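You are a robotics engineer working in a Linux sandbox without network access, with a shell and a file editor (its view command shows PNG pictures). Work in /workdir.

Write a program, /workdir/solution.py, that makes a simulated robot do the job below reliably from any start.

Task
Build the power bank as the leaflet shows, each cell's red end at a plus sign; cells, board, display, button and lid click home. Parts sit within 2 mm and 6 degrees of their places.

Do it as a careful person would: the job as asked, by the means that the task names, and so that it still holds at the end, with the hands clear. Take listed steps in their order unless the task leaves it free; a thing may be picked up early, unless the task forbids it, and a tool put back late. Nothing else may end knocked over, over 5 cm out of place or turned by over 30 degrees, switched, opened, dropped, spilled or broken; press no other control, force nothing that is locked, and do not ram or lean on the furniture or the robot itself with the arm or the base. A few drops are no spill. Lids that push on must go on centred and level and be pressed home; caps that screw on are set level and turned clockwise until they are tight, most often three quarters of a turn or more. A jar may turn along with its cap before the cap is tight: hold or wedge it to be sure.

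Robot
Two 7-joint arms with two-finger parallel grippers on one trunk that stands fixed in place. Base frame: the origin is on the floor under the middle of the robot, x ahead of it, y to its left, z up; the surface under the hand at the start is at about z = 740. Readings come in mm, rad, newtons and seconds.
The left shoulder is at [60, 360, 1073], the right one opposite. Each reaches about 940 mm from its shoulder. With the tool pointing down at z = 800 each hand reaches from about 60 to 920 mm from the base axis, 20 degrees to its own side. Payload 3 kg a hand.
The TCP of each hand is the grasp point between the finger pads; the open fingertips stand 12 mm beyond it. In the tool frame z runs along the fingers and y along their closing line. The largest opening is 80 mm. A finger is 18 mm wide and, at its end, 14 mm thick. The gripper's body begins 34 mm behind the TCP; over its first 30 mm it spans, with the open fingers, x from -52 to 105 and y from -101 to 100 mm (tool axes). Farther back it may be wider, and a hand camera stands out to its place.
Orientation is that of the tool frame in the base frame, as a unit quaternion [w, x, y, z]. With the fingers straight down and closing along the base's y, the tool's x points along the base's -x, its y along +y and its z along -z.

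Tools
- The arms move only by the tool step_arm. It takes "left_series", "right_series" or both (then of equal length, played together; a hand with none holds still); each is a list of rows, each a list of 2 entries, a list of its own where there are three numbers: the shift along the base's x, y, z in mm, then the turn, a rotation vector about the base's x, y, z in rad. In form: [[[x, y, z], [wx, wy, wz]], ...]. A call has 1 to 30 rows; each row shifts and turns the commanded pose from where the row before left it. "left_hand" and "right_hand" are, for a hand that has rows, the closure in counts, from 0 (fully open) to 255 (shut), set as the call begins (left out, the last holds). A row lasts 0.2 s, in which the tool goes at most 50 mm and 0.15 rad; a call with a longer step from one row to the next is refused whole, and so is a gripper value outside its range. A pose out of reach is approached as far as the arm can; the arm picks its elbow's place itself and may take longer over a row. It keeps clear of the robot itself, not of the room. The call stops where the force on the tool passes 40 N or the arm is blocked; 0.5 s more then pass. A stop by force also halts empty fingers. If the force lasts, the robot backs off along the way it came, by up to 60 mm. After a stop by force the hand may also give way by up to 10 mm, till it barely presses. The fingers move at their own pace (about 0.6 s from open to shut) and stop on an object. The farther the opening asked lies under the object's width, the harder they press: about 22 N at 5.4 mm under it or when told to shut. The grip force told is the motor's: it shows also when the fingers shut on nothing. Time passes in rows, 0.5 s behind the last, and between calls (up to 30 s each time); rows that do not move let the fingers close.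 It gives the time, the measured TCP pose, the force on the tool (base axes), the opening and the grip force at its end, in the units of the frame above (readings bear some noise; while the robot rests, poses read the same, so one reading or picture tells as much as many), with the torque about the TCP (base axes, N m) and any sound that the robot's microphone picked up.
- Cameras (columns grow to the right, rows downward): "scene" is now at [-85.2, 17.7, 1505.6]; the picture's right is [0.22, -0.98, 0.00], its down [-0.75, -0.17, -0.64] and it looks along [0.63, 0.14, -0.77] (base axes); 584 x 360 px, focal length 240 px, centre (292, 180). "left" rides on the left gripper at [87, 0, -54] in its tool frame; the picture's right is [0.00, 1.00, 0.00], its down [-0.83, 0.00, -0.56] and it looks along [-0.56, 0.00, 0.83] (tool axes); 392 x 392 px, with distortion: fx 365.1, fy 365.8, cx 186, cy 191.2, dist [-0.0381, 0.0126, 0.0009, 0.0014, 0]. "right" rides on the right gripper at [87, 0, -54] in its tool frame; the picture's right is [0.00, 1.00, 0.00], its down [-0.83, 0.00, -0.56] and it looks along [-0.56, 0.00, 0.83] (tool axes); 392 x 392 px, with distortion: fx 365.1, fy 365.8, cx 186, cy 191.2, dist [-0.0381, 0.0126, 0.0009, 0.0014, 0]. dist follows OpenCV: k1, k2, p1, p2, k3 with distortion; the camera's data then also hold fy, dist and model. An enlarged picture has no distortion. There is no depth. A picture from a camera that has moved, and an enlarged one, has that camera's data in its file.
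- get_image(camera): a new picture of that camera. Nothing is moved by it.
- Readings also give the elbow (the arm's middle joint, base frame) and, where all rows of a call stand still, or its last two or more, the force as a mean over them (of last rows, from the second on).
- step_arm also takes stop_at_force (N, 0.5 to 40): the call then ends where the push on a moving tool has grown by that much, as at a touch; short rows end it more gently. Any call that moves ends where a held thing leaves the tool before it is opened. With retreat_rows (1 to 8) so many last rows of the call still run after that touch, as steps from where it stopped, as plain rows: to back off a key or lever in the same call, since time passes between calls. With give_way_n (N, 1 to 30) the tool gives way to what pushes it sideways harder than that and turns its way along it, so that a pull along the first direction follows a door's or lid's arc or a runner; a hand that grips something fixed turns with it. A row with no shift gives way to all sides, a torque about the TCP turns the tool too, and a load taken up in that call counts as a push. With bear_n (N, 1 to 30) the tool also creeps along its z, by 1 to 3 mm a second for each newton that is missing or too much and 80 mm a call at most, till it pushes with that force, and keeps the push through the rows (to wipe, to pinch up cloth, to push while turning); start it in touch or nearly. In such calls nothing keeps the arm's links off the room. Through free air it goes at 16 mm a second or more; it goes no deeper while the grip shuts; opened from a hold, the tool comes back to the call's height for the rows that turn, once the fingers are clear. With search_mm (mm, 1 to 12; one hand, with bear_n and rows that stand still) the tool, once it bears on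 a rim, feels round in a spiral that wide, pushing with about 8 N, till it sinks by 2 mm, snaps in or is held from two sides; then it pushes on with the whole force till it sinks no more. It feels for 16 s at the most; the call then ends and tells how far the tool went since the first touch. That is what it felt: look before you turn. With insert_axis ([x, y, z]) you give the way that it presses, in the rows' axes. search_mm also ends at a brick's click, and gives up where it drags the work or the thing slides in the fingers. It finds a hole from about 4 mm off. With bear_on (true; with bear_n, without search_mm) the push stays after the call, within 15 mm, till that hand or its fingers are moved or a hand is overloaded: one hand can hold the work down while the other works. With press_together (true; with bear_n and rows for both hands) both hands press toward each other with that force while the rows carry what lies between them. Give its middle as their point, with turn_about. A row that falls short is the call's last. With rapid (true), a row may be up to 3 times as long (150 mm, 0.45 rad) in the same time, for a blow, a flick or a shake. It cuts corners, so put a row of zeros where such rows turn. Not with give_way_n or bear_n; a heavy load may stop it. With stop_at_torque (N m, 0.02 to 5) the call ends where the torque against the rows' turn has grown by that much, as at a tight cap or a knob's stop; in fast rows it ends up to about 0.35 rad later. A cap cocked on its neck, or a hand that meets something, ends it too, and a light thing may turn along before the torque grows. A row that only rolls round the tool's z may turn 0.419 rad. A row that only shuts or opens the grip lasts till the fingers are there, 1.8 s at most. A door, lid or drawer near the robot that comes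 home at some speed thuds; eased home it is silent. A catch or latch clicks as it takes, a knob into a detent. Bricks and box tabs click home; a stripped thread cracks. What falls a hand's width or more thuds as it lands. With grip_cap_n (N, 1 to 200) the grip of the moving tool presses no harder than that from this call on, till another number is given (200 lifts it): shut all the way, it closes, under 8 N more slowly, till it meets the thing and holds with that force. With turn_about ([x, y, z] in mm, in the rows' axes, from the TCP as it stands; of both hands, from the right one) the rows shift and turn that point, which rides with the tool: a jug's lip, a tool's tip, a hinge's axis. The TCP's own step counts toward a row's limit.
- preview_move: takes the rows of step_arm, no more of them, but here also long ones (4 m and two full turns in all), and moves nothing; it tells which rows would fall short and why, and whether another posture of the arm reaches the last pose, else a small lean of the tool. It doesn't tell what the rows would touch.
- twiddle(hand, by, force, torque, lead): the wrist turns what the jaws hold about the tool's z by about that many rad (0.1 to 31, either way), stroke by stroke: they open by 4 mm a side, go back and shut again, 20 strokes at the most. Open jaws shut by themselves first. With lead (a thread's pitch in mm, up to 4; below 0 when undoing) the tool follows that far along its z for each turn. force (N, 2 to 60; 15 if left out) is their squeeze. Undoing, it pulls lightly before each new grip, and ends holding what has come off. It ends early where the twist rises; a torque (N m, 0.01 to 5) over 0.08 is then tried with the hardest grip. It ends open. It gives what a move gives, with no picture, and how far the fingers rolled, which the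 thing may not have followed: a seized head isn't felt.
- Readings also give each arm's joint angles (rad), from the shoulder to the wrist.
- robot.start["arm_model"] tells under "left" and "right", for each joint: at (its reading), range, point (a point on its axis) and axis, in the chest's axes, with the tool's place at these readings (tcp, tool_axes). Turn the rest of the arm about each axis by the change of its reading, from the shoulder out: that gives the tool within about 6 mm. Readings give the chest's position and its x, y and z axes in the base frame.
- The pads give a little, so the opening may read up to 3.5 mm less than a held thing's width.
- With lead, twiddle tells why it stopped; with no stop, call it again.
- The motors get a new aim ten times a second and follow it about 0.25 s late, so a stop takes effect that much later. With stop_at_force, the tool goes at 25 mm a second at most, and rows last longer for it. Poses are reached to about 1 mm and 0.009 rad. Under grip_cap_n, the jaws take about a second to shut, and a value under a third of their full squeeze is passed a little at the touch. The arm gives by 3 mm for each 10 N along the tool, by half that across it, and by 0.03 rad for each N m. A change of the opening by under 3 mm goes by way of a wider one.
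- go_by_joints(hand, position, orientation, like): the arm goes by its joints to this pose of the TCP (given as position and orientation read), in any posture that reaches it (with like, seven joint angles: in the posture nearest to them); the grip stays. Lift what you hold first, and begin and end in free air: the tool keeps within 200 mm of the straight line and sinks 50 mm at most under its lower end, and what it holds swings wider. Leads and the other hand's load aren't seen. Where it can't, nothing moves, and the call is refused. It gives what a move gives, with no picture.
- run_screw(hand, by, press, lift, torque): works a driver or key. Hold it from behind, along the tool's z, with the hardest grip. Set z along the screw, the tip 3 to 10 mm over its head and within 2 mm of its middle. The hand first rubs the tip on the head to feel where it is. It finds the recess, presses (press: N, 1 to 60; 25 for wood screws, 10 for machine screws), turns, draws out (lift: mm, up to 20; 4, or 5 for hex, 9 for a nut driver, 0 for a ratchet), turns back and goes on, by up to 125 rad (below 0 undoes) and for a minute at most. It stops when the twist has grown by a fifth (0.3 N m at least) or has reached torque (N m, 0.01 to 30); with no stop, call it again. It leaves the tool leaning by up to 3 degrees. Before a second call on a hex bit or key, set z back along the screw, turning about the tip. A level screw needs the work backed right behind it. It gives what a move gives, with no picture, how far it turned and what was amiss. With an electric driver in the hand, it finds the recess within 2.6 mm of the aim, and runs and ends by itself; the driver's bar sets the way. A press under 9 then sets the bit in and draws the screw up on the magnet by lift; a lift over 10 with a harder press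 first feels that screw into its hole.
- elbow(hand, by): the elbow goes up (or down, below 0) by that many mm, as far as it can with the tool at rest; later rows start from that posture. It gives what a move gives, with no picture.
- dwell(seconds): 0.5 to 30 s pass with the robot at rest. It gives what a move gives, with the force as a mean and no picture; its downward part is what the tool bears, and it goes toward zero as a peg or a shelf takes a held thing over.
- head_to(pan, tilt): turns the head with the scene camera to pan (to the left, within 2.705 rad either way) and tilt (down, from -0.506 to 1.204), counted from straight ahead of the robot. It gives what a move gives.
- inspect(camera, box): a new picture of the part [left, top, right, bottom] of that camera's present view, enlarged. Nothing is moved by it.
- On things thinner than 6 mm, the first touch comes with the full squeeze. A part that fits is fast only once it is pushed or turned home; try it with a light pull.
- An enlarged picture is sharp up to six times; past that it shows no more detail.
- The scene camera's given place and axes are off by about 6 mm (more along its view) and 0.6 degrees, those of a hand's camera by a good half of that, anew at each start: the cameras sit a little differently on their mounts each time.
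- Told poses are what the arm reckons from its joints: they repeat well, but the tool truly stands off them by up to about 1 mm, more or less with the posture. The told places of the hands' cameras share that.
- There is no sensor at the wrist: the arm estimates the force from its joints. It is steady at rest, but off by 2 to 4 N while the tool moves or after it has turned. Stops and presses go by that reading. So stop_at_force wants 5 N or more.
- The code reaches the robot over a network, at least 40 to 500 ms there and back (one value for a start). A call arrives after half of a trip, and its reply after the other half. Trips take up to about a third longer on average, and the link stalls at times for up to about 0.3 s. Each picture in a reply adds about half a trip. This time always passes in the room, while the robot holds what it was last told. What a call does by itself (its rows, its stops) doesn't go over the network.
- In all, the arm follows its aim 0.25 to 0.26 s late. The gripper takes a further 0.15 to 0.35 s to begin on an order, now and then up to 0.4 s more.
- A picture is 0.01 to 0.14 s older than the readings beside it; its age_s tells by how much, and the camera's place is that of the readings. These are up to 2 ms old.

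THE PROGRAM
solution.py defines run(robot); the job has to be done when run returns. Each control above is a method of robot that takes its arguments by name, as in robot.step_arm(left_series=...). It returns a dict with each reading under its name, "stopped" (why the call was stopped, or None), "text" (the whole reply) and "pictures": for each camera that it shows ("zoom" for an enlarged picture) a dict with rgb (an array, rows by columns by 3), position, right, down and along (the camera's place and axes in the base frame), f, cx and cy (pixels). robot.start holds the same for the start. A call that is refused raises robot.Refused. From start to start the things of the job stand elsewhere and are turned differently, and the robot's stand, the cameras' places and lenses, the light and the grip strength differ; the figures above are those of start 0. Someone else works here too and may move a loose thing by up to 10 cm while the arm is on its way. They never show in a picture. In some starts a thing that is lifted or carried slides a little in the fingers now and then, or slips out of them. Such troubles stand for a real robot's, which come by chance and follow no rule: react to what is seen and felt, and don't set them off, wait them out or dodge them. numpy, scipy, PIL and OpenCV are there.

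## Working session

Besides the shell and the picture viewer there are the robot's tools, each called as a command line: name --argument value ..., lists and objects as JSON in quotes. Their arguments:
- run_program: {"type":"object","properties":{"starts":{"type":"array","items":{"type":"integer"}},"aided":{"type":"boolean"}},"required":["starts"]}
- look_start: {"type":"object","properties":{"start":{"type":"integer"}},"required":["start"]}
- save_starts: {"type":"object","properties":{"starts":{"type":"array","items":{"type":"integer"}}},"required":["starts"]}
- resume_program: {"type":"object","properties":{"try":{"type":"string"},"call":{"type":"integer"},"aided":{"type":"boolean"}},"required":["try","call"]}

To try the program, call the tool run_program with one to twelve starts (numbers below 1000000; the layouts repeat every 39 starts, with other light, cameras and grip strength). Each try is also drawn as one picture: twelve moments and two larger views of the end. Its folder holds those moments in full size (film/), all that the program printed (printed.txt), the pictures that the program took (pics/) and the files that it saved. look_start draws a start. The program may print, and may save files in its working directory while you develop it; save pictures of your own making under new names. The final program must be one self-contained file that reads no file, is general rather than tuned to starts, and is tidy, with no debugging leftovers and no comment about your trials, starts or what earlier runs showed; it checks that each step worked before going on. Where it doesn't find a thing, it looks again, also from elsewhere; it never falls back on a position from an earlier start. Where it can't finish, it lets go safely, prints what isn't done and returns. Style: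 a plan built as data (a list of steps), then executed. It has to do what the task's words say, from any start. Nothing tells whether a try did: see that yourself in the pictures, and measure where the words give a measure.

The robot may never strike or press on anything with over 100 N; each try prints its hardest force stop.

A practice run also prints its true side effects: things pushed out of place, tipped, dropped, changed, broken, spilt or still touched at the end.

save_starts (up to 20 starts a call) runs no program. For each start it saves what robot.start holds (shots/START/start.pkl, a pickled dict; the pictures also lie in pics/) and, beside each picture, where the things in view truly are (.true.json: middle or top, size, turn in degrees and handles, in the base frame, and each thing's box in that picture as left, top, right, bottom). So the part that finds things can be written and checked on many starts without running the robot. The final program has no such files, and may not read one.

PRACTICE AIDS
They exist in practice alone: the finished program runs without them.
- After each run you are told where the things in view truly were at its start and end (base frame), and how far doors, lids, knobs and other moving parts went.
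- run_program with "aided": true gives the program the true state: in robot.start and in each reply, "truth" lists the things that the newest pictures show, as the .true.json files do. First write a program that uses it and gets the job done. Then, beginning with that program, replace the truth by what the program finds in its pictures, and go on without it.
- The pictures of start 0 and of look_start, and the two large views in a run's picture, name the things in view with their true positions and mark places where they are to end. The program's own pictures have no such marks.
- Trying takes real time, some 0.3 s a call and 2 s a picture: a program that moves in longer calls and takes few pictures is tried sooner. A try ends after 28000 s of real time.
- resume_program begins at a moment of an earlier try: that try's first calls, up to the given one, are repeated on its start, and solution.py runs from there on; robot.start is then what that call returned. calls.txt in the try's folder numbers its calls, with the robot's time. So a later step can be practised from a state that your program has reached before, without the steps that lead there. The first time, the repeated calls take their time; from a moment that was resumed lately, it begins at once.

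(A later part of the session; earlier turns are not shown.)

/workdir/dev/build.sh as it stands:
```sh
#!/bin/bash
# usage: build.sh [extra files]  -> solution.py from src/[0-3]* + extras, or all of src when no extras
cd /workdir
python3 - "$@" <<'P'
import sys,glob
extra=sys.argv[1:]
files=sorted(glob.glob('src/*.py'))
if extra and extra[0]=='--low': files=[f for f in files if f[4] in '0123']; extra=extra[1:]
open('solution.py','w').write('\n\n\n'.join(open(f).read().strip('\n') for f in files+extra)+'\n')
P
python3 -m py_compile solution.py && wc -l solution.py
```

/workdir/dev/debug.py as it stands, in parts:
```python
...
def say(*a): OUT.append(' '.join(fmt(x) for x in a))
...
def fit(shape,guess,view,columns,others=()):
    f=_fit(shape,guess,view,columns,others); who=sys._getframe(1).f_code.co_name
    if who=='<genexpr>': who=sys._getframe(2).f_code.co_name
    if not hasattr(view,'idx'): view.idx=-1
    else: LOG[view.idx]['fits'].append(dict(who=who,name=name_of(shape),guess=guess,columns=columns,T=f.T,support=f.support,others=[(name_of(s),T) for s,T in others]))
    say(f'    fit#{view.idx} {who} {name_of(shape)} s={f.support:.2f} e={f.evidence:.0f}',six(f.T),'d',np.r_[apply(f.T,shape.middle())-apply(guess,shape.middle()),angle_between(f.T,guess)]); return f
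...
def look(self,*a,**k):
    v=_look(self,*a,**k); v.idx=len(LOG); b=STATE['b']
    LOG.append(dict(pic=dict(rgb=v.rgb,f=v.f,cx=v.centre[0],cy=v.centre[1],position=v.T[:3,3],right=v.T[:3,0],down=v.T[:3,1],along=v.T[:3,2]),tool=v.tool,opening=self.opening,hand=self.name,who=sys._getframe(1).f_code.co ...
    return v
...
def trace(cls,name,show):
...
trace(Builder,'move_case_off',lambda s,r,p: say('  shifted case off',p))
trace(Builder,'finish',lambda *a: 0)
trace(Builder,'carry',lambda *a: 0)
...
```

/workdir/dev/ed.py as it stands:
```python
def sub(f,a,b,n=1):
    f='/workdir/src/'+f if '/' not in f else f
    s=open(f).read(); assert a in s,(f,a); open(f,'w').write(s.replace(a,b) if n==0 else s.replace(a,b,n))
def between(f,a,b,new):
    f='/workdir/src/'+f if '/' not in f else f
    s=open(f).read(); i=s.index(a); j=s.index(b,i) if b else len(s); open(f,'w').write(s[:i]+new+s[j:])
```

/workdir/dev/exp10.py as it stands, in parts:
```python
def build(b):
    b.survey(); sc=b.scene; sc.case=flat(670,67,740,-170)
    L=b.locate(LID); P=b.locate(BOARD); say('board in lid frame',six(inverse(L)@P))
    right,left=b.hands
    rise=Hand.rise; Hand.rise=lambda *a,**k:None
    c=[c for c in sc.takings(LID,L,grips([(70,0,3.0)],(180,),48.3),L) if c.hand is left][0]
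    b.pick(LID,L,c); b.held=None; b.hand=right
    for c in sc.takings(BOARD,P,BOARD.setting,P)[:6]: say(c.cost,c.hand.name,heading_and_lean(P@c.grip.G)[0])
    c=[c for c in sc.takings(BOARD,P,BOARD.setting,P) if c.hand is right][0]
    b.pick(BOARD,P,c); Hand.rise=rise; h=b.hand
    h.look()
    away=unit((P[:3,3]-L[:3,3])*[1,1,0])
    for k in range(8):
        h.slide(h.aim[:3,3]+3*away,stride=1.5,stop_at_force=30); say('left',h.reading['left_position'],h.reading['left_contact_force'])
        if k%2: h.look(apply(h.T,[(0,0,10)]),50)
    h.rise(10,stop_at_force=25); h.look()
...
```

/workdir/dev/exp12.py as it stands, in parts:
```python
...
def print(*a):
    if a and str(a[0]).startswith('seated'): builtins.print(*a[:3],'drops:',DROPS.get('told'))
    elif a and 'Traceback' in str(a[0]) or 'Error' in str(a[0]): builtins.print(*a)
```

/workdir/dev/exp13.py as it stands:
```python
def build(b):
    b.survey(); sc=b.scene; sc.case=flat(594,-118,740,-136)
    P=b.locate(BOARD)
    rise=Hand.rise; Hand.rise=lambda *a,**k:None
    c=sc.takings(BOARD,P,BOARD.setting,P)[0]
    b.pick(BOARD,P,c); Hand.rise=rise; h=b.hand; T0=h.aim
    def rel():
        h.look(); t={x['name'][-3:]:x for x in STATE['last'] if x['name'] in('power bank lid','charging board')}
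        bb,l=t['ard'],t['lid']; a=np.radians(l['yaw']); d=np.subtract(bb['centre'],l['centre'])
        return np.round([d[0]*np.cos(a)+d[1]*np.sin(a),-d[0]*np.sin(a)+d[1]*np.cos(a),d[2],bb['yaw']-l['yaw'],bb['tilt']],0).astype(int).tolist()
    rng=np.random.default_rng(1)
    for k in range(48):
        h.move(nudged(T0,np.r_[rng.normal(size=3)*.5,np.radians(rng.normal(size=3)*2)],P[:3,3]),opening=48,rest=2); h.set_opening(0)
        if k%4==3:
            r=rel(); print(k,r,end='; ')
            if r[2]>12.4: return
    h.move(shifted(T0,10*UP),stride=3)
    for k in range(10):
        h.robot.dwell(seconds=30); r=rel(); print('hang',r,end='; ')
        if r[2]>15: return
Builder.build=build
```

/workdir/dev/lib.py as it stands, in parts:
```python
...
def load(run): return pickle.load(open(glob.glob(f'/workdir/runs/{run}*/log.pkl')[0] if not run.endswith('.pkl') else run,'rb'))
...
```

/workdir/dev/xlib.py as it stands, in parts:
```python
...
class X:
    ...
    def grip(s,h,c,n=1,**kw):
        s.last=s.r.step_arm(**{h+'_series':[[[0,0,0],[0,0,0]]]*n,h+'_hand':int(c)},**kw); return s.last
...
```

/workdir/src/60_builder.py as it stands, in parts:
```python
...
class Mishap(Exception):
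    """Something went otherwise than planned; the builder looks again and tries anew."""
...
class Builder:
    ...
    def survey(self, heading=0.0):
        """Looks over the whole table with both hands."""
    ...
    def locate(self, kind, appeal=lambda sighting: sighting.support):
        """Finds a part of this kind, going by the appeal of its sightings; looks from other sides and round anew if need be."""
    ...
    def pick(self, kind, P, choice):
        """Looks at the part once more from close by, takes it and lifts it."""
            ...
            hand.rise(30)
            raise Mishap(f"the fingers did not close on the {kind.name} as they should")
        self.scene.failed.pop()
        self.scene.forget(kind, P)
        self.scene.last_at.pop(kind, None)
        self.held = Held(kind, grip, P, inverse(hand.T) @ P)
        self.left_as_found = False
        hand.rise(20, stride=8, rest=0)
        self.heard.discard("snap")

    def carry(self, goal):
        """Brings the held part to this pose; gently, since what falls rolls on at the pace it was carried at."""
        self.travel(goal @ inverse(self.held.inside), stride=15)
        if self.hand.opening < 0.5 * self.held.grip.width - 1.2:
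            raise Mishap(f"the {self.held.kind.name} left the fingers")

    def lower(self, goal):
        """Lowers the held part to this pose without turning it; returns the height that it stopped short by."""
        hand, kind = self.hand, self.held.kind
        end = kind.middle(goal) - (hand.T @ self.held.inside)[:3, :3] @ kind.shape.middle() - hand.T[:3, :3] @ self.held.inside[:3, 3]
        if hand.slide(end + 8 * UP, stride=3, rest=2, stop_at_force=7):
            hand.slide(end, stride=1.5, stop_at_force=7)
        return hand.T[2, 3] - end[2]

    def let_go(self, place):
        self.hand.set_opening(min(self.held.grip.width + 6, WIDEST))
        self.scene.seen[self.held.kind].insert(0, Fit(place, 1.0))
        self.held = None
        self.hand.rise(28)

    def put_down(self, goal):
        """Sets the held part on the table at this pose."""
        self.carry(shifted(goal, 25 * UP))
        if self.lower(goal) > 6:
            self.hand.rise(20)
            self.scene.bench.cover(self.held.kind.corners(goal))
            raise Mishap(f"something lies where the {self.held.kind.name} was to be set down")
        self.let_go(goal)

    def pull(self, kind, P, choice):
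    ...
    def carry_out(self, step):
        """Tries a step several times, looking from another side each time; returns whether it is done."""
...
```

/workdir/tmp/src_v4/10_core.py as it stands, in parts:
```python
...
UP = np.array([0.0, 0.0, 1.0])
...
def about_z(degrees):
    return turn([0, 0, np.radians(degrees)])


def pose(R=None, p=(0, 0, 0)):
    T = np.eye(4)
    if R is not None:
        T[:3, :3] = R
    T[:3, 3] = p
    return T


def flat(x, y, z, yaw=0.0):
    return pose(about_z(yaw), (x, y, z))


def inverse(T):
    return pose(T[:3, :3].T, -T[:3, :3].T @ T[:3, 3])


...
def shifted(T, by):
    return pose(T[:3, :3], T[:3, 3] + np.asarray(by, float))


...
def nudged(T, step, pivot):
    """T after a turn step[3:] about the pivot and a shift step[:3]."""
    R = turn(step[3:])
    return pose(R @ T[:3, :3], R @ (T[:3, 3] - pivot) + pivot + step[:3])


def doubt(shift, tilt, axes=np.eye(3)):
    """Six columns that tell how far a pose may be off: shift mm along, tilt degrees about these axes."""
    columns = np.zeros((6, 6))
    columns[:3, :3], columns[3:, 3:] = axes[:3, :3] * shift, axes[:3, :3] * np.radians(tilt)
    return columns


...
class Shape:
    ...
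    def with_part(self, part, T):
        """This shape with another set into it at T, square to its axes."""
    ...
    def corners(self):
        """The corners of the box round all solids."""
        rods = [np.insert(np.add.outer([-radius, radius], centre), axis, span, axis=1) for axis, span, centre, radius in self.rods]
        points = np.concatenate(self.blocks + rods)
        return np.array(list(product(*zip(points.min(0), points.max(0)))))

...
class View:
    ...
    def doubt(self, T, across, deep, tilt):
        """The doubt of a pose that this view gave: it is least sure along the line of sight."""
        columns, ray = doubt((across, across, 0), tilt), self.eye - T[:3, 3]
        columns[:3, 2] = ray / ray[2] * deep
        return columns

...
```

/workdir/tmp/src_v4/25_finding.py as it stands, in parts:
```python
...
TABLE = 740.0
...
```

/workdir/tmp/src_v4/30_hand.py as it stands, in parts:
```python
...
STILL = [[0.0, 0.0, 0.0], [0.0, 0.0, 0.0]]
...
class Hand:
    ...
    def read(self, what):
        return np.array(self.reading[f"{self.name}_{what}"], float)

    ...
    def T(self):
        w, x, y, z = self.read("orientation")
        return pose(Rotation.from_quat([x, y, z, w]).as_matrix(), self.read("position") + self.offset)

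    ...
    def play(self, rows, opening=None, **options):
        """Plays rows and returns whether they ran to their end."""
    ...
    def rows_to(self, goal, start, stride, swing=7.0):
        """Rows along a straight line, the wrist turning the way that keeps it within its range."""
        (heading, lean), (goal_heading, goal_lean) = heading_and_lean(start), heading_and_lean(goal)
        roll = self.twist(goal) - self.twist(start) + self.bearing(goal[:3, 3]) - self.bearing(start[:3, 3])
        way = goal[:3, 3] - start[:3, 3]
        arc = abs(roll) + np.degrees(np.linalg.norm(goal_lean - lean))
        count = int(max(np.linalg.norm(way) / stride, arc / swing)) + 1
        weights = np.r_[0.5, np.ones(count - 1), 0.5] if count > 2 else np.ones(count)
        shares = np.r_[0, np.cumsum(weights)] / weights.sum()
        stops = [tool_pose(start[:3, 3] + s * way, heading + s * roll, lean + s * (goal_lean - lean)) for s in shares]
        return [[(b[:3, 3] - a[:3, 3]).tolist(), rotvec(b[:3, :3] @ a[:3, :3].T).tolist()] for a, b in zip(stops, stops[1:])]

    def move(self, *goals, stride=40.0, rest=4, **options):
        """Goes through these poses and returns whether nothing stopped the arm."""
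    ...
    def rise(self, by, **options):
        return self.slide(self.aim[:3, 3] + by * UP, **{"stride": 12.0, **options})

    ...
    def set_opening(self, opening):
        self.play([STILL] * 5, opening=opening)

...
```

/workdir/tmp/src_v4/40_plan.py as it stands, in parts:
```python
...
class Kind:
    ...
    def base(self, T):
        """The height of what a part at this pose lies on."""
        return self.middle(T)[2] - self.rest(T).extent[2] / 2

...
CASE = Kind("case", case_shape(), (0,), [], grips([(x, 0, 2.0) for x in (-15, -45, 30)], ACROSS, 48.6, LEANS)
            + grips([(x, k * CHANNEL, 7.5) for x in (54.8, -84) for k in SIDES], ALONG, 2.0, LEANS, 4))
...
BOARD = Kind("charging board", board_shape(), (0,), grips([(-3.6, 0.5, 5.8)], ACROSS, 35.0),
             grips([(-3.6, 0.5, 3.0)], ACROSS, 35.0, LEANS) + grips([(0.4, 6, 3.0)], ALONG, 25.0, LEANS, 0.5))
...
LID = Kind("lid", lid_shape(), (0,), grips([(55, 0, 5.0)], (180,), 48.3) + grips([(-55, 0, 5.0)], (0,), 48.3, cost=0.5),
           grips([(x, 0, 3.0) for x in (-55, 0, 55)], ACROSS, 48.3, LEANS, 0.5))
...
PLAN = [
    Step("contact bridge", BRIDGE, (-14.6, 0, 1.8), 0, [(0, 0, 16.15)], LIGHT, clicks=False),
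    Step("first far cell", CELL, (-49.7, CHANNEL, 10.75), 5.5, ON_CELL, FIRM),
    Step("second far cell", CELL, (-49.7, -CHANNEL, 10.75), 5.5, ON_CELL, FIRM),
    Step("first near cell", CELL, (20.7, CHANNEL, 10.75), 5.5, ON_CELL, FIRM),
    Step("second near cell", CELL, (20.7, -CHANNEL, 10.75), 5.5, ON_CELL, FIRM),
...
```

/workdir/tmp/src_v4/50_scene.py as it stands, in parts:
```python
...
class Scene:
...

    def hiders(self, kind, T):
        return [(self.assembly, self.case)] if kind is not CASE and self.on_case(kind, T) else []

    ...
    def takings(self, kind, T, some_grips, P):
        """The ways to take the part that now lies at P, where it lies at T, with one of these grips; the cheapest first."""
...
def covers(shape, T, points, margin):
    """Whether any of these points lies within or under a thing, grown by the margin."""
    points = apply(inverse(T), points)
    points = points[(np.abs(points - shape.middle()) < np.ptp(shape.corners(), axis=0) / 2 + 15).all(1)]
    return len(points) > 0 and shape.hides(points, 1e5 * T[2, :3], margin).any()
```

resume_program --try "049_start37" --call 210 --aided true

```text
start 37: the program ran to its end; ended at 624 s after 79 calls; force stops 0; side effects: bank board is still touched; picture: runs/057_start37/film.png
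truly, at the start (base frame, mm): power bank case middle [704.0, -48.0, 747.0], turned 179.0 degrees; contact bridge middle [769.0, -207.0, 752.0], turned -87.0 degrees; port plate middle [771.0, -249.0, 753.0], turned -87.0 degrees; torch plate middle [774.0, -291.0, 753.0], turned -87.0 degrees; round cell middle [675.0, 12.0, 749.0], turned -171.0 degrees; round cell middle [586.0, 274.0, 751.0], turned -91.0 degrees; round cell middle [665.0, 305.0, 749.0], turned 177.0 degrees; round cell middle [744.0, 261.0, 749.0], turned 133.0 degrees; charging board middle [534.0, 4.0, 758.0], turned 22.0 degrees; charge display middle [698.0, -283.0, 754.0], turned -87.0 degrees; button cap middle [630.0, -257.0, 756.0], turned -87.0 degrees; power bank lid middle [515.0, -52.0, 747.0], turned 63.0 degrees; torch lamp middle [588.0, -452.0, 754.0], turned -90.0 degrees; round loudspeaker middle [638.0, -452.0, 754.0], turned -90.0 degrees; earpiece middle [588.0, -490.0, 753.0], turned -90.0 degrees; vibration motor middle [638.0, -490.0, 754.0], turned -90.0 degrees
truly, at the end (base frame, mm): power bank case middle [593.0, -118.0, 747.0], turned -136.0 degrees; contact bridge middle [604.0, -108.0, 750.0], turned -137.0 degrees; round cell middle [586.0, -140.0, 751.0], turned -136.0 degrees; round cell middle [621.0, -76.0, 751.0], turned -136.0 degrees; round cell middle [637.0, -91.0, 751.0], turned -136.0 degrees; round cell middle [570.0, -125.0, 751.0], turned -136.0 degrees; charging board middle [535.0, 5.0, 762.0], turned 17.0 degrees; power bank lid middle [511.0, -49.0, 747.0], turned 58.0 degrees; cell board middle [613.0, 200.0, 746.0], turned -90.0 degrees; fittings board middle [702.0, -253.0, 745.0], turned -87.0 degrees; power bank leaflet middle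 [927.0, 83.0, 873.0], turned -90.0 degrees
3 [59, 9, 11, -40, 0]; 7 [59, 8, 12, -41, 1]; 11 [59, 9, 11, -40, 1]; 15 [59, 8, 15, -41, 5]; seated 0 t=623 wall-elbow 181 back 5
```

```bash
cd /workdir; python - <<'P'
s=open('dev/exp13.py').read()
s=s.replace("sc.case=flat(594,-118,740,-136)","sc.case=flat(670,67,740,-170)").replace("range(48)","range(96)").replace("k%4==3","k%8==7")
i=s.index("    h.move(shifted(T0,10*UP)"); s=s[:i]+"Builder.build=build\n"
open('dev/exp13.py','w').write(s)
P
dev/build.sh dev/debug.py dev/exp13.py; head -3 runs/045_start33/calls.txt
```

```text
1986 solution.py
1 2.8 s step_arm
2 6.1 s step_arm
3 8.3 s step_arm
```

resume_program --try "045_start33" --call 1 --aided true

```text
start 33: the program ran to its end; ended at 411 s after 246 calls; force stops 0; side effects: none; picture: runs/058_start33/film.png
truly, at the start (base frame, mm): power bank case middle [670.0, 67.0, 747.0], turned -170.0 degrees; contact bridge middle [624.0, -174.0, 752.0], turned -85.0 degrees; port plate middle [628.0, -216.0, 753.0], turned -85.0 degrees; torch plate middle [631.0, -258.0, 753.0], turned -85.0 degrees; round cell middle [500.0, 281.0, 752.0], turned -20.0 degrees; round cell middle [589.0, 175.0, 749.0], turned 67.0 degrees; round cell middle [644.0, 306.0, 753.0], turned -84.0 degrees; round cell middle [695.0, 156.0, 749.0], turned 77.0 degrees; charging board middle [470.0, -79.0, 758.0], turned -163.0 degrees; charge display middle [555.0, -252.0, 754.0], turned -85.0 degrees; power bank lid middle [492.0, 11.0, 747.0], turned 60.0 degrees; cell board middle [619.0, 304.0, 746.0], turned -84.0 degrees; fittings board middle [558.0, -222.0, 745.0], turned -85.0 degrees; torch lamp middle [588.0, -402.0, 754.0], turned -90.0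 degrees; round loudspeaker middle [638.0, -402.0, 754.0], turned -90.0 degrees; power bank leaflet middle [917.0, 133.0, 873.0], turned -99.0 degrees
truly, at the end (base frame, mm): power bank case middle [674.0, 65.0, 747.0], turned -169.0 degrees; round cell middle [500.0, 281.0, 752.0], turned -20.0 degrees; round cell middle [589.0, 175.0, 749.0], turned 67.0 degrees; round cell middle [644.0, 306.0, 753.0], turned -84.0 degrees; round cell middle [695.0, 156.0, 749.0], turned 77.0 degrees; charging board middle [504.0, -90.0, 758.0], turned -157.0 degrees; power bank lid middle [517.0, 0.0, 747.0], turned 66.0 degrees; fittings board middle [558.0, -222.0, 745.0], turned -85.0 degrees; main board middle [525.0, -440.0, 752.0], turned -90.0 degrees; small parts board middle [610.0, -440.0, 745.0], turned -90.0 degrees; cell board middle [619.0, 304.0, 746.0], turned -84.0 degrees; slim battery middle [698.0, -440.0, 754.0], turned -90.0 degrees
7 [-88, -25, 12, -223, 1]; 15 [-88, -25, 12, -223, 1]; 23 [-88, -24, 12, -223, 1]; 31 [-88, -25, 12, -223, 1]; 39 [-89, -25, 12, -223, 1]; 47 [-88, -25, 12, -223, 1]; 55 [-89, -25, 12, -223, 1]; 63 [-88, -25, 12, -223, 1]; 71 [-89, -25, 12, -223, 1]; 79 [-89, -25, 12, -223, 1]; 87 [-88, -25, 11, -223, 1]; 95 [-88, -25, 11, -223, 1]; seated 0 t=411 wall-elbow 239 back 3
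```

```bash
cd /workdir; python - <<'P'
import numpy as np
np.set_printoptions(suppress=True,precision=1,linewidth=150)
E=np.load('runs/057_start37/elbow.npy'); rng=np.random.default_rng(1)
print(E[-34:-32,:5])
for k in range(16):
    d=np.r_[rng.normal(size=3)*.5,rng.normal(size=3)*2]; a,b=E[-32+2*k],E[-31+2*k]; print(k,d,a[2:5],b[2:5]-a[2:5])
P
grep -n "" runs/057_start37/calls.txt | sed -n '248,256p'; tail -1 runs/057_start37/calls.txt; tail -8 runs/057_start37/trace.txt | cut -c1-200
```

```text
[[ -1.  557.9 529.7   3.5 768.5]
 [ -1.  560.1 529.8   3.3 769.4]]
0 [ 0.2  0.4  0.2 -2.6  1.8  0.9] [529.8   4.3 769.5] [0.6 0.2 0.9]
1 [-0.3  0.3  0.2  0.6  0.1  1.1] [529.3   2.9 769. ] [0.  0.3 0.7]
2 [-0.4 -0.1 -0.2  1.2  0.1 -0.6] [529.3   2.9 768.6] [0.1 0.4 1. ]
3 [-0.4 -0.1  0.  -0.6  2.6  2. ] [530.2   3.3 769.2] [0.3 0.2 0.4]
4 [-1.4 -0.9 -0.1 -0.8  0.4  0.4] [528.7   2.7 768.8] [-0.1 -0.1  1.1]
5 [ 1.1 -0.6 -0.2  4.1  1.3  1.3] [530.9   1.1 768.7] [0.2 0.  0.1]
6 [-0.3 -0.8  0.1  0.2 -2.5 -1.4] [528.2   2.6 768.9] [ 0.5 -0.1  0.8]
7 [-0.  -0.5 -0.   0.2  0.1 -1. ] [530.    3.4 768.8] [0.1 0.3 0.5]
8 [ 0.3  0.4  0.2 -1.6  1.5 -1. ] [530.3   4.4 768.9] [0.3 0.3 1.3]
9 [ 0.4 -0.5  0.5 -0.  -2.5 -0.6] [528.9   3.1 768.9] [0.5 0.2 1.1]
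10 [ 0.   0.1 -0.5 -2.2  0.4 -0.9] [529.8   4.1 768. ] [0.5 0.4 0.9]
11 [ 0.1  0.4 -0.8  0.5  2.4 -0.6] [530.5   3.6 768.4] [0.1 0.2 0.8]
12 [-0.4  0.4  0.1  1.8 -0.7 -3. ] [528.6   3.5 769. ] [0.3 0.2 0.8]
13 [-0.1 -0.2  0.4  0.4 -3.3 -2.4] [528.2   3.  768.4] [0.3 0.3 1. ]
14 [ 0.4  0.3 -0.3 -0.   0.9  0.9] [530.    3.8 769. ] [-0.1  0.   0.2]
15 [ 0.4  0.1 -0.  -0.5  2.1 -4.5] [530.7   3.9 768.9] [0.3 0.4 3.3]
248:248 548.0 s step_arm
249:249 552.9 s step_arm
250:250 553.2 s inspect
251:251 554.8 s step_arm
252:252 557.9 s step_arm
253:253 560.1 s step_arm
254:254 561.6 s step_arm
255:255 564.1 s step_arm
256:256 565.6 s step_arm
289 623.5 s inspect
    fit#15 settle charging board s=0.63 e=57 [536.3 4.61 750.1 -0.35 -0.45 22.38] d [0.42 -0.19 -0.54 0.11]
    fit#15 settle charging board s=0.63 e=59 [536.3 4.61 750.1 -0.65 -0.87 22.14] d [-7.25 4.14 10.19 2.86]
    fit#15 settle charging board s=0.64 e=59 [536.4 4.52 750.0 -1.02 -0.80 22.24] d [0.15 -0.05 -0.14 0.38]
  confirm charging board (0.52 rest 0 [536.2 4.62 756.6] [-0.35 -0.45 22.38])
    fit#16 pick charging board s=0.62 e=57 [534.0 4.19 751.1 -0.17 -0.60 22.02] d [-2.31 -0.44 1.05 0.43]
    fit#16 pick charging board s=0.63 e=57 [533.7 4.10 751.4 -0.13 -0.49 21.99] d [-2.56 -0.53 1.30 0.45]
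      play t=558 [529.7 3.49 768.5] aim [530.0 3.20 769.1] F [0.20 0.30 0.40] w 48.00  ()
  picked charging board right cost 4.04 w 34.00 twist -60.81
```

```bash
cd /workdir; cat > dev/exp13.py <<'P'
def build(b):
    h=min(b.hands,key=lambda h:h.T[2,3]); b.hand=h; T0=h.aim; STATE['left']=400
    def rel():
        h.look(); t={x['name'][-3:]:x for x in STATE['last'] if x['name'] in('power bank lid','charging board')}
        bb,l=t['ard'],t['lid']; a=np.radians(l['yaw']); d=np.subtract(bb['centre'],l['centre'])
        return np.round([d[0]*np.cos(a)+d[1]*np.sin(a),-d[0]*np.sin(a)+d[1]*np.cos(a),d[2],bb['yaw']-l['yaw'],bb['tilt']],0).astype(int).tolist()
    for k in range(40):
        h.move(nudged(T0,np.r_[0,0,0,0,0,np.radians(5*(-1)**k)],T0[:3,3]),opening=52,rest=2); z=h.T[2,3]; h.set_opening(0); up=h.T[2,3]-z
        print('%.1f'%up,end=' ')
        if k%8==7 or up>2:
            r=rel(); print(k,r,end='; ')
            if r[2]>12.4: return
Builder.build=build
P
dev/build.sh dev/debug.py dev/exp13.py
```

```text
1982 solution.py
```

resume_program --try "057_start37" --call 253 --aided true

```text
start 37: the program ran to its end; ended at 621 s after 32 calls; force stops 0; side effects: bank board is still touched; picture: runs/059_start37/film.png
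truly, at the start (base frame, mm): power bank case middle [704.0, -48.0, 747.0], turned 179.0 degrees; contact bridge middle [769.0, -207.0, 752.0], turned -87.0 degrees; port plate middle [771.0, -249.0, 753.0], turned -87.0 degrees; torch plate middle [774.0, -291.0, 753.0], turned -87.0 degrees; round cell middle [675.0, 12.0, 749.0], turned -171.0 degrees; round cell middle [586.0, 274.0, 751.0], turned -91.0 degrees; round cell middle [665.0, 305.0, 749.0], turned 177.0 degrees; round cell middle [744.0, 261.0, 749.0], turned 133.0 degrees; charging board middle [534.0, 4.0, 758.0], turned 22.0 degrees; charge display middle [698.0, -283.0, 754.0], turned -87.0 degrees; button cap middle [630.0, -257.0, 756.0], turned -87.0 degrees; power bank lid middle [515.0, -52.0, 747.0], turned 63.0 degrees; torch lamp middle [588.0, -452.0, 754.0], turned -90.0 degrees; round loudspeaker middle [638.0, -452.0, 754.0], turned -90.0 degrees; earpiece middle [588.0, -490.0, 753.0], turned -90.0 degrees; vibration motor middle [638.0, -490.0, 754.0], turned -90.0 degrees
truly, at the end (base frame, mm): power bank case middle [593.0, -118.0, 747.0], turned -136.0 degrees; contact bridge middle [604.0, -108.0, 750.0], turned -137.0 degrees; round cell middle [586.0, -140.0, 751.0], turned -136.0 degrees; round cell middle [621.0, -76.0, 751.0], turned -136.0 degrees; round cell middle [637.0, -91.0, 751.0], turned -136.0 degrees; round cell middle [570.0, -125.0, 751.0], turned -136.0 degrees; charging board middle [536.0, 5.0, 761.0], turned 25.0 degrees; power bank lid middle [520.0, -52.0, 747.0], turned 66.0 degrees; cell board middle [613.0, 200.0, 746.0], turned -90.0 degrees; fittings board middle [702.0, -253.0, 745.0], turned -87.0 degrees; power bank leaflet middle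 [927.0, 83.0, 873.0], turned -90.0 degrees
0.5 0.8 0.9 0.7 0.7 0.5 0.4 0.2 7 [59, 9, 11, -40, 1]; 0.7 0.3 0.8 0.5 0.8 0.4 2.4 14 [59, 9, 14, -41, 2]; seated 0 t=620 wall-elbow 550 back 278
```

```bash
cd /workdir; grep inspect runs/058_start33/calls.txt | sed -n '14,19p' | tr '\n' ';'; python - <<'P'
s=open('dev/exp13.py').read()
i=s.index("    for k in range(40)")
s=s[:i]+'''    for name,d in (('yaw',(0,0,0,0,0,12)),('roll',(0,0,0,7,0,0)),('pitch',(0,0,0,0,12,0)),('side',(0,4,0,0,0,0))):
      for k in range(24):
        e=np.array(d,float)*(-1)**k; R=T0[:3,:3]
        h.move(nudged(T0,np.r_[R@e[:3],R@np.radians(e[3:])],T0[:3,3]),opening=56,rest=2); z=h.T[2,3]; h.set_opening(0); up=h.T[2,3]-z
        if k%12==11 or up>2:
            r=rel(); print(name,k,r,h.opening,end='; ')
            if r[2]>13.4: return
Builder.build=build
'''
open('dev/exp13.py','w').write(s)
P
dev/build.sh dev/debug.py dev/exp13.py; sed -n '36,46p' runs/058_start33/calls.txt | tr '\n' ';'; grep "play t\|picked" runs/058_start33/trace.txt | head -4 | cut -c1-100
```

```text
33 54.7 s inspect;37 67.2 s inspect;38 67.6 s inspect;40 70.3 s inspect;60 103.8 s inspect;77 131.6 s inspect;1983 solution.py
36 67.0 s go_by_joints;37 67.2 s inspect;38 67.6 s inspect;39 70.1 s step_arm;40 70.3 s inspect;41 71.5 s step_arm;42 74.4 s step_arm;43 76.3 s step_arm;44 77.5 s step_arm;45 79.8 s step_arm;46 81.1 s step_arm;      play t=74 [474.3 -78.76 769.0] aim [474.0 -78.79 769.6] F [-0.90 0.90 0.50] w 47.70  ()
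  picked charging board right cost 1.04 w 33.90 twist -61.47
```

resume_program --try "058_start33" --call 43 --aided true

```text
start 33: the program ran to its end; ended at 458 s after 200 calls; force stops 0; side effects: bank board is still touched; picture: runs/060_start33/film.png
truly, at the start (base frame, mm): power bank case middle [670.0, 67.0, 747.0], turned -170.0 degrees; contact bridge middle [624.0, -174.0, 752.0], turned -85.0 degrees; port plate middle [628.0, -216.0, 753.0], turned -85.0 degrees; torch plate middle [631.0, -258.0, 753.0], turned -85.0 degrees; round cell middle [500.0, 281.0, 752.0], turned -20.0 degrees; round cell middle [589.0, 175.0, 749.0], turned 67.0 degrees; round cell middle [644.0, 306.0, 753.0], turned -84.0 degrees; round cell middle [695.0, 156.0, 749.0], turned 77.0 degrees; charging board middle [470.0, -79.0, 758.0], turned -163.0 degrees; charge display middle [555.0, -252.0, 754.0], turned -85.0 degrees; power bank lid middle [492.0, 11.0, 747.0], turned 60.0 degrees; cell board middle [619.0, 304.0, 746.0], turned -84.0 degrees; fittings board middle [558.0, -222.0, 745.0], turned -85.0 degrees; torch lamp middle [588.0, -402.0, 754.0], turned -90.0 degrees; round loudspeaker middle [638.0, -402.0, 754.0], turned -90.0 degrees; power bank leaflet middle [917.0, 133.0, 873.0], turned -99.0 degrees
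truly, at the end (base frame, mm): power bank case middle [670.0, 67.0, 747.0], turned -170.0 degrees; round cell middle [500.0, 281.0, 752.0], turned -20.0 degrees; round cell middle [589.0, 175.0, 749.0], turned 67.0 degrees; round cell middle [644.0, 306.0, 753.0], turned -84.0 degrees; round cell middle [695.0, 156.0, 749.0], turned 77.0 degrees; charging board middle [481.0, -78.0, 759.0], turned -157.0 degrees; power bank lid middle [494.0, 14.0, 747.0], turned 66.0 degrees; fittings board middle [558.0, -222.0, 745.0], turned -85.0 degrees; main board middle [525.0, -440.0, 752.0], turned -90.0 degrees; small parts board middle [610.0, -440.0, 745.0], turned -90.0 degrees; cell board middle [619.0, 304.0, 746.0], turned -84.0 degrees; slim battery middle [698.0, -440.0, 754.0], turned -90.0 degrees
yaw 11 [-90, -26, 12, -223, 1] 34.9; yaw 23 [-89, -26, 12, -223, 1] 34.9; roll 11 [-89, -26, 12, -223, 1] 33.9; roll 23 [-88, -25, 12, -223, 1] 33.9; pitch 11 [-88, -25, 12, -223, 1] 33.9; pitch 23 [-89, -25, 12, -223, 1] 33.9; side 11 [-89, -25, 12, -223, 1] 33.9; side 23 [-89, -26, 12, -223, 1] 33.9; seated 0 t=458 wall-elbow 550 back 223
```

```bash
cd /workdir; sed -n '/^def doubt/,/^def strike_out\|^class Pattern/p' src/10_core.py | head -150
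```

```text
def doubt(shift, tilt, axes=np.eye(3)):
    """Six columns that tell how far a pose may be off: shift mm along, tilt degrees about these axes."""
    columns = np.zeros((6, 6))
    columns[:3, :3], columns[3:, 3:] = axes[:3, :3] * shift, axes[:3, :3] * np.radians(tilt)
    return columns


def spread_out(points, places):
    """These points as they lie at each of many places, given as x, y, z, yaw."""
    turns = Rotation.from_euler("z", places[:, 3:], degrees=True).as_matrix()
    return points @ turns.transpose(0, 2, 1) + places[:, None, :3]


def lattice(spans, pitch):
    """Points that fill a box, its faces included, at most a pitch apart."""
    return np.array(list(product(*[np.linspace(a, b, int(np.ceil(abs(b - a) / pitch)) + 1) for a, b in spans])))


# ---------------------------------------------------------------- shapes

class Shape:
    """A part as a camera meets it: short pieces of edge, spots of colour, and the solids that hide them."""

    def __init__(self, piece=4.0):
        self.piece = piece
        self.ends = np.zeros((0, 2, 3))
        self.blocks = []
        self.rods = []
        self.outlines = []
        self.spots = {}

    def line(self, a, b):
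        a, b = np.array(a, float), np.array(b, float)
        count = int(np.linalg.norm(b - a) / self.piece + 0.87) or 1
        stops = a + np.linspace(0, 1, count + 1)[:, None] * (b - a)
        self.ends = np.concatenate([self.ends, np.stack([stops[:-1], stops[1:]], 1)])

    def loop(self, points):
        for a, b in zip(points, np.roll(points, -1, axis=0)):
            self.line(a, b)

    def patch(self, axis, at, span_a, span_b):
        """The rim of a rectangle that lies square to this axis."""
        (a0, a1), (b0, b1) = span_a, span_b
        self.loop([np.insert([float(a), b], axis, at) for a, b in ((a0, b0), (a1, b0), (a1, b1), (a0, b1))])

    def ring(self, axis, at, centre, radius, count=20):
        angles = np.arange(count) * 2 * np.pi / count
        rim = np.c_[np.cos(angles), np.sin(angles)] * radius / np.cos(np.pi / count) ** 0.67 + centre
        points = np.insert(rim, axis, at, axis=1)
        self.ends = np.concatenate([self.ends, np.stack([points, np.roll(points, -1, axis=0)], 1)])

    def block(self, xs, ys, zs, edges=""):
        """A solid box; edges names those to be fitted: t(op), b(ottom), u(pright)."""
        self.blocks.append(np.sort([xs, ys, zs], axis=1).T)
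        if "t" in edges:
            self.patch(2, zs[1], xs, ys)
        if "b" in edges:
            self.patch(2, zs[0], xs, ys)
        if "u" in edges:
            for x, y in product(xs, ys):
                self.line((x, y, zs[0]), (x, y, zs[1]))

    def rod(self, axis, span, centre, radius, outline=None):
        """A solid cylinder; outline is the stretch of it whose two contour lines are fitted."""
        self.rods.append((axis, span, np.array(centre, float), radius))
        if outline:
            self.outlines.append((axis, outline, np.array(centre, float), radius))

    def dab(self, colour, points, normals):
        """Spots of a colour; the length of a normal is the area that its spot stands for."""
        self.spots[colour] = np.r_[self.spots.get(colour, np.zeros((0, 6))), np.c_[points, normals]]

    def paint(self, colour, xs, ys, zs, pitch, faces="xyz"):
        """Colours those faces of a box that lie square to the named axes."""
        spans = np.sort([xs, ys, zs], axis=1)
        counts = np.maximum(np.rint(np.ptp(spans, axis=1) / pitch), 1).astype(int)
        cell = np.ptp(spans, axis=1) / counts
        for axis, end in product(("xyz".index(face) for face in faces), (0, 1)):
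            stops = [[span[end]] if k == axis else span[0] + (np.arange(counts[k]) + 0.5) * cell[k] for k, span in enumerate(spans)]
            points = np.array(list(product(*stops)))
            self.dab(colour, points, np.tile(np.eye(3)[axis] * (2 * end - 1) * np.delete(cell, axis).prod(), (len(points), 1)))

    def paint_round(self, colour, axis, span, radius, rings):
        """Colours the side of a cylinder that lies round this axis."""
        step = (span[1] - span[0]) / rings
        for k in range(rings):
            angles = (np.arange(9) + k / 2) * 2 * np.pi / 9
            outward = np.insert(np.c_[np.cos(angles), np.sin(angles)], axis, 0, axis=1)
            self.dab(colour, outward * radius + np.eye(3)[axis] * (span[0] + (k + 0.5) * step), outward * step * radius * 0.7)

    def with_part(self, part, T):
        """This shape with another set into it at T, square to its axes."""
        whole = deepcopy(self)
        for colour, spots in whole.spots.items():
            whole.spots[colour] = spots[~part.hides(apply(inverse(T), spots[:, :3]), 1e4 * UP, 1.0)]
        whole.ends = np.concatenate([whole.ends, part.ends + T[:3, 3]])
        whole.blocks += [block + T[:3, 3] for block in part.blocks]
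        for mine, its in ((whole.rods, part.rods), (whole.outlines, part.outlines)):
            mine += [(axis, np.add(span, T[axis, 3]), centre + np.delete(T[:3, 3], axis), radius) for axis, span, centre, radius in its]
        for colour, spots in part.spots.items():
            upward = spots[unit(spots[:, 3:])[:, 2] > 0.5]
            whole.dab(colour, apply(T, upward[:, :3]), upward[:, 3:])
        return whole

    def edges(self, eye):
        """All pieces of edge for an eye at this point of the part's frame."""
        contours = Shape(self.piece)
        for axis, (start, end), centre, radius in self.outlines:
            to_eye = np.delete(eye, axis) - centre
            half = np.arccos(min(1.0, radius / max(np.linalg.norm(to_eye), 1e-6)))
            for angle in np.arctan2(to_eye[1], to_eye[0]) + np.array([half, -half]):
                rim = centre + radius * np.array([np.cos(angle), np.sin(angle)])
                contours.line(np.insert(rim, axis, start), np.insert(rim, axis, end))
        return np.concatenate([self.ends, contours.ends])

    def hides(self, points, eye, margin):
        """Which points lie behind the solids (grown by margin) as seen from the eye."""
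        way = eye - points
        way[np.abs(way) < 1e-9] = 1e-9
        hidden = np.zeros(len(points), bool)
        for low, high in self.blocks:
            grown = np.maximum(margin, (low - high) / 2 + 0.02)
            a, b = (low - grown - points) / way, (high + grown - points) / way
            enter, leave = np.minimum(a, b).max(1), np.maximum(a, b).min(1)
            hidden |= (enter < leave) & (leave > 0) & (enter < 1)
        for axis, (start, end), centre, radius in self.rods:
            p, d = np.delete(points, axis, 1) - centre, np.delete(way, axis, 1)
            dd, pd = (d * d).sum(1), (p * d).sum(1)
            gap = pd ** 2 - dd * ((p * p).sum(1) - (radius + margin) ** 2)
            root = np.sqrt(np.maximum(gap, 0))
            a, b = (start - margin - points[:, axis]) / way[:, axis], (end + margin - points[:, axis]) / way[:, axis]
            enter = np.maximum((-pd - root) / dd, np.minimum(a, b))
            leave = np.minimum((-pd + root) / dd, np.maximum(a, b))
            hidden |= (gap > 0) & (enter < leave) & (leave > 0) & (enter < 1)
        return hidden

    def corners(self):
        """The corners of the box round all solids."""
        rods = [np.insert(np.add.outer([-radius, radius], centre), axis, span, axis=1) for axis, span, centre, radius in self.rods]
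        points = np.concatenate(self.blocks + rods)
        return np.array(list(product(*zip(points.min(0), points.max(0)))))

    def middle(self):
        return self.corners().mean(0)

    def lying(self, degrees):
        """The pose in which it lies over the origin, tipped by so many degrees about its y."""
        T = pose(turn([0, np.radians(degrees), 0]))
        corners = apply(T, self.corners())
```

```bash
cd /workdir; python - <<'P'
import sys; sys.path.insert(0,'dev')
from ed import sub, between
sub('50_scene.py','''    def hiders(self''','''    def lid_under(self, kind, T):
        """The pose of the lid if the part at this pose lies on it."""
        lids = [s.T for s in self.seen[LID][:1] if kind is not LID and kind.base(T) > TABLE + 8]
        return next((L for L in lids if covers(LID.shape, L, kind.corners(T) - 6 * UP, 3)), None)

    def hiders(self''')
sub('60_builder.py','''        self.heard.discard("snap")

    def carry(''','''        self.heard.discard("snap")
        if self.lid_comes_along():
            self.work_loose(choice.opening + 4)
            raise Mishap(f"the {kind.name} was caught in the lid")

    def lid_comes_along(self):
        """Whether the held part lay on the lid and has lifted it."""
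        hand, held = self.hand, self.held
        L = self.scene.lid_under(held.kind, held.origin)
        if L is None:
            return False
        hand.play([STILL] * 5)
        view = hand.look()
        part, unsure = view.tool @ held.inside, doubt((3, 3, 1), (1.5, 1.5, 2))
        lying, lifted = (fit(LID.shape, T, view, unsure, [(held.kind.shape, part)]) for T in (L, part @ inverse(held.origin) @ L))
        return lifted.evidence > max(lying.evidence, 0)

    def work_loose(self, opening):
        """Sets the held part back and takes it anew, turned a little to and fro, till it springs up; then lets it go."""
        hand, origin = self.hand, self.held.origin
        tool = origin @ self.held.grip.G
        hand.move(tool, stride=3, stop_at_force=7)
        for degrees in (5, -5) * 12:
            hand.move(pose(about_z(degrees) @ tool[:3, :3], tool[:3, 3]), opening=opening, rest=2)
            height = hand.T[2, 3]
            hand.set_opening(0)
            if hand.T[2, 3] > height + 1.8:
                break
        self.let_go(origin)

    def carry(''')
sub('30_hand.py','(heading, lean), (goal_heading, goal_lean) =','(heading, lean), (_, goal_lean) =')
s=open('dev/debug.py').read().replace("trace(Builder,'finish'","trace(Builder,'lid_comes_along',lambda s,r: r and say('  lid comes along'))\ntrace(Builder,'finish'")
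open('dev/debug.py','w').write(s)
P
cat > dev/exp14.py <<'P'
def build(b):
    b.survey(); sc=b.scene; sc.case=b.locate(CASE); seen=0
    for k in range(5):
        P=b.locate(BOARD); cs=sc.takings(BOARD,P,BOARD.setting,P); c=cs[k%min(4,len(cs))]
        try: b.pick(BOARD,P,c); b.hand.move(P@c.grip.G,stride=3,stop_at_force=7); b.let_go(P); r='free'
        except Mishap as m: r=m
        print(r,'t=%.0f'%b.hand.reading['time'],[' '.join(l.split()[3:5]) for l in OUT[seen:] if 'lid_comes' in l]); seen=len(OUT)
Builder.build=build
P
dev/build.sh dev/debug.py dev/exp14.py
```

```text
2011 solution.py
```

resume_program --try "049_start37" --call 1

```text
start 37: the program ran to its end; ended at 309 s after 145 calls; force stops 0; side effects: none; picture: runs/061_start37/film.png
truly, at the start (base frame, mm): power bank case middle [704.0, -48.0, 747.0], turned 179.0 degrees; contact bridge middle [769.0, -207.0, 752.0], turned -87.0 degrees; port plate middle [771.0, -249.0, 753.0], turned -87.0 degrees; torch plate middle [774.0, -291.0, 753.0], turned -87.0 degrees; round cell middle [675.0, 12.0, 749.0], turned -171.0 degrees; round cell middle [586.0, 274.0, 751.0], turned -91.0 degrees; round cell middle [665.0, 305.0, 749.0], turned 177.0 degrees; round cell middle [744.0, 261.0, 749.0], turned 133.0 degrees; charging board middle [534.0, 4.0, 758.0], turned 22.0 degrees; charge display middle [698.0, -283.0, 754.0], turned -87.0 degrees; button cap middle [630.0, -257.0, 756.0], turned -87.0 degrees; power bank lid middle [515.0, -52.0, 747.0], turned 63.0 degrees; torch lamp middle [588.0, -452.0, 754.0], turned -90.0 degrees; round loudspeaker middle [638.0, -452.0, 754.0], turned -90.0 degrees; earpiece middle [588.0, -490.0, 753.0], turned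 -90.0 degrees; vibration motor middle [638.0, -490.0, 754.0], turned -90.0 degrees
truly, at the end (base frame, mm): power bank case middle [704.0, -48.0, 747.0], turned 179.0 degrees; round cell middle [675.0, 12.0, 749.0], turned -171.0 degrees; round cell middle [586.0, 274.0, 751.0], turned -91.0 degrees; round cell middle [665.0, 305.0, 749.0], turned 177.0 degrees; round cell middle [744.0, 261.0, 749.0], turned 133.0 degrees; charging board middle [537.0, 3.0, 760.0], turned 25.0 degrees; power bank lid middle [518.0, -52.0, 747.0], turned 65.0 degrees; cell board middle [610.0, 200.0, 746.0], turned -90.0 degrees; fittings board middle [702.0, -253.0, 745.0], turned -87.0 degrees; power bank leaflet middle [927.0, 83.0, 873.0], turned -90.0 degrees
the charging board was caught in the lid t=170 ['s=0.32 e=20', 's=0.76 e=80']
free t=208 ['s=0.70 e=99', 's=0.21 e=13']
free t=238 ['s=0.70 e=73', 's=0.07 e=15']
free t=277 ['s=0.82 e=135', 's=0.20 e=29']
free t=309 ['s=0.77 e=89', 's=0.03 e=16']
seated 0 t=309 wall-elbow 192 back 3
```

resume_program --try "053_start117" --call 1

```text
start 117: the program ran to its end; ended at 232 s after 112 calls; force stops 0; side effects: none; picture: runs/062_start117/film.png
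truly, at the start (base frame, mm): power bank case middle [644.0, 148.0, 747.0], turned 173.0 degrees; contact bridge middle [571.0, -90.0, 752.0], turned -115.0 degrees; port plate middle [553.0, -128.0, 753.0], turned -115.0 degrees; round cell middle [473.0, 328.0, 749.0], turned 124.0 degrees; round cell middle [415.0, 346.0, 749.0], turned -165.0 degrees; round cell middle [663.0, 264.0, 752.0], turned -96.0 degrees; round cell middle [757.0, 325.0, 751.0], turned 179.0 degrees; charging board middle [467.0, 205.0, 760.0], turned 152.0 degrees; power bank lid middle [456.0, 197.0, 747.0], turned -99.0 degrees; round loudspeaker middle [588.0, -302.0, 754.0], turned -90.0 degrees; slim battery middle [648.0, -340.0, 754.0], turned -90.0 degrees; vibration motor middle [588.0, -340.0, 754.0], turned -90.0 degrees; square camera middle [588.0, -380.0, 754.0], turned -90.0 degrees; small parts board middle [560.0, -340.0, 745.0], turned -90.0 degrees; cell board middle [626.0, 329.0, 746.0], turned -96.0 degrees; main board middle [475.0, -340.0, 752.0], turned -90.0 degrees
truly, at the end (base frame, mm): power bank case middle [644.0, 148.0, 747.0], turned 173.0 degrees; round cell middle [473.0, 328.0, 749.0], turned 124.0 degrees; round cell middle [415.0, 346.0, 749.0], turned -165.0 degrees; round cell middle [663.0, 264.0, 752.0], turned -96.0 degrees; round cell middle [757.0, 325.0, 751.0], turned 179.0 degrees; charging board middle [467.0, 202.0, 760.0], turned 151.0 degrees; power bank lid middle [456.0, 197.0, 747.0], turned -99.0 degrees; cell board middle [626.0, 329.0, 746.0], turned -96.0 degrees; fittings board middle [490.0, -98.0, 745.0], turned -115.0 degrees; power bank leaflet middle [876.0, 57.0, 873.0], turned -84.0 degrees
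free t=93 ['s=0.66 e=64', 's=0.00 e=3']
free t=126 ['s=0.20 e=99', 's=0.36 e=1']
free t=165 ['s=0.73 e=93', 's=0.00 e=1']
free t=202 ['s=0.24 e=90', 's=0.05 e=1']
free t=232 ['s=0.39 e=41', 's=0.00 e=7']
seated 0 t=232 wall-elbow 331 back 4
```

```bash
cd /workdir; python - <<'P'
import sys; sys.path.insert(0,'dev')
from ed import sub, between
sub('60_builder.py','return lifted.evidence > max(lying.evidence, 0)','return lifted.support > 0.4 and lifted.evidence > lying.evidence')
P
for r in 047_start4 048_start38 048_start30 048_start24 048_start28; do echo $r; grep -A2 "^DROP" runs/$r/trace.txt | grep "DROP.*pic\|=====" | tail -2 | cut -c1-90; t=$(grep -A3 "^DROP" runs/$r/trace.txt | grep "=====" | tail -1 | sed 's/.*t=//'); awk -v t=$t '$2>t-14 && $2<t+2' runs/$r/calls.txt | tr '\n' ';'; echo; done
```

```text
047_start4
DROP button [44.87 -0.99] 7.01 pic 72
===== button t=502
260 489.2 s step_arm;261 491.3 s step_arm;262 492.6 s step_arm;263 494.8 s step_arm;264 497.0 s step_arm;265 500.3 s step_arm;266 501.5 s go_by_joints;267 501.7 s inspect;268 503.8 s step_arm;
048_start38
DROP button [12.18 12.13] 9.47 pic 78
===== button t=686
302 673.3 s step_arm;303 675.6 s step_arm;304 677.1 s step_arm;305 679.4 s step_arm;306 681.9 s step_arm;307 686.5 s step_arm;308 686.9 s inspect;
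048_start30
DROP button [88.00 14.12] 1.18 pic 97
===== button t=802
348 789.9 s step_arm;349 792.2 s step_arm;350 793.8 s step_arm;351 796.1 s step_arm;352 798.7 s step_arm;353 802.4 s step_arm;354 802.9 s inspect;
048_start24
DROP lid [-20.15 0.79] 6.64 pic 102
===== lid t=839
417 825.5 s step_arm;418 825.6 s inspect;419 828.0 s step_arm;420 830.3 s step_arm;421 831.5 s step_arm;422 833.9 s step_arm;423 836.2 s step_arm;424 838.9 s step_arm;425 839.0 s inspect;426 840.9 s step_arm;
048_start28
DROP charging board [12.45 13.30] -29.88 pic 52
===== charging board t=350
187 337.9 s step_arm;188 340.0 s step_arm;189 341.2 s step_arm;190 343.2 s step_arm;191 345.4 s step_arm;192 349.5 s step_arm;193 349.6 s inspect;
```

```bash
cd /workdir; cat > dev/exp15.py <<'P'
def build(b):
    sc=b.scene; b.hand=min(b.hands,key=lambda h:h.T[2,3]); at=b.hand.T[:3,3]
    n=N_DONE
    for st in PLAN[:n]: sc.assembly=sc.assembly.with_part(st.kind.shape,pose(p=st.home)); sc.loose[st.kind]-=1; STATE['seated'].append(st.title)
    b.hand.rise(100); sc.upset.add(PLAN[n].kind); sc.last_at[PLAN[n].kind]=at
    for st in PLAN[n:n+1]: b.carry_out(st)
Builder.build=build
N_DONE=7
P
dev/build.sh dev/debug.py dev/exp15.py
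```

```text
2011 solution.py
```

resume_program --try "047_start4" --call 264 --aided true

```text
start 4: the program ran to its end; ended at 1688 s after 612 calls; force stops 0; side effects: none; picture: runs/063_start4/film.png
truly, at the start (base frame, mm): power bank case middle [753.0, -54.0, 747.0], turned -73.0 degrees; contact bridge middle [622.0, -159.0, 752.0], turned -92.0 degrees; port plate middle [621.0, -201.0, 753.0], turned -92.0 degrees; torch plate middle [620.0, -243.0, 753.0], turned -92.0 degrees; round cell middle [576.0, 154.0, 753.0], turned 10.0 degrees; round cell middle [638.0, 295.0, 749.0], turned -25.0 degrees; round cell middle [635.0, 200.0, 753.0], turned -90.0 degrees; round cell middle [635.0, 47.0, 749.0], turned 176.0 degrees; charging board middle [645.0, -342.0, 747.0], turned -166.0 degrees; charge display middle [545.0, -228.0, 754.0], turned -92.0 degrees; button cap middle [479.0, -196.0, 756.0], turned -92.0 degrees; power bank lid middle [473.0, -11.0, 747.0], turned -129.0 degrees; torch lamp middle [588.0, -452.0, 754.0], turned -90.0 degrees; fittings board middle [551.0, -199.0, 745.0], turned -92.0 degrees; round loudspeaker middle [638.0, -452.0, 754.0], turned -90.0 degrees; main board middle [525.0, -490.0, 752.0], turned -90.0 degrees
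truly, at the end (base frame, mm): power bank case middle [607.0, 4.0, 747.0], turned 160.0 degrees; port plate middle [621.0, -201.0, 753.0], turned -92.0 degrees; torch plate middle [620.0, -243.0, 753.0], turned -92.0 degrees; round cell middle [592.0, 22.0, 751.0], turned 160.0 degrees; round cell middle [584.0, 1.0, 751.0], turned 160.0 degrees; round cell middle [658.0, -2.0, 751.0], turned 160.0 degrees; round cell middle [651.0, -23.0, 751.0], turned 160.0 degrees; charging board middle [541.0, 28.0, 753.0], turned 160.0 degrees; charge display middle [542.0, 21.0, 758.0], turned 161.0 degrees; button cap middle [558.0, 22.0, 760.0], turned 71.0 degrees; power bank lid middle [441.0, -42.0, 747.0], turned -134.0 degrees; cell board middle [610.0, 200.0, 746.0], turned -90.0 degrees; fittings board middle [551.0, -199.0, 745.0], turned -92.0 degrees; power bank leaflet middle [968.0, -10.0, 873.0], turned -89.0 degrees
button: no button is to be seen
button: no button is to be seen
button: the fingers met something on their way to the button
button: the case is not where it was
button: no button is to be seen
button: no button is to be seen
button: the fingers met something on their way to the button
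button: the fingers met something on their way to the button
button: the case is not where it was
button: no button is to be seen
button: the button is not where it was
button: the fingers met something on their way to the button
seated 7 t=1688 wall-elbow 162 back -4
```

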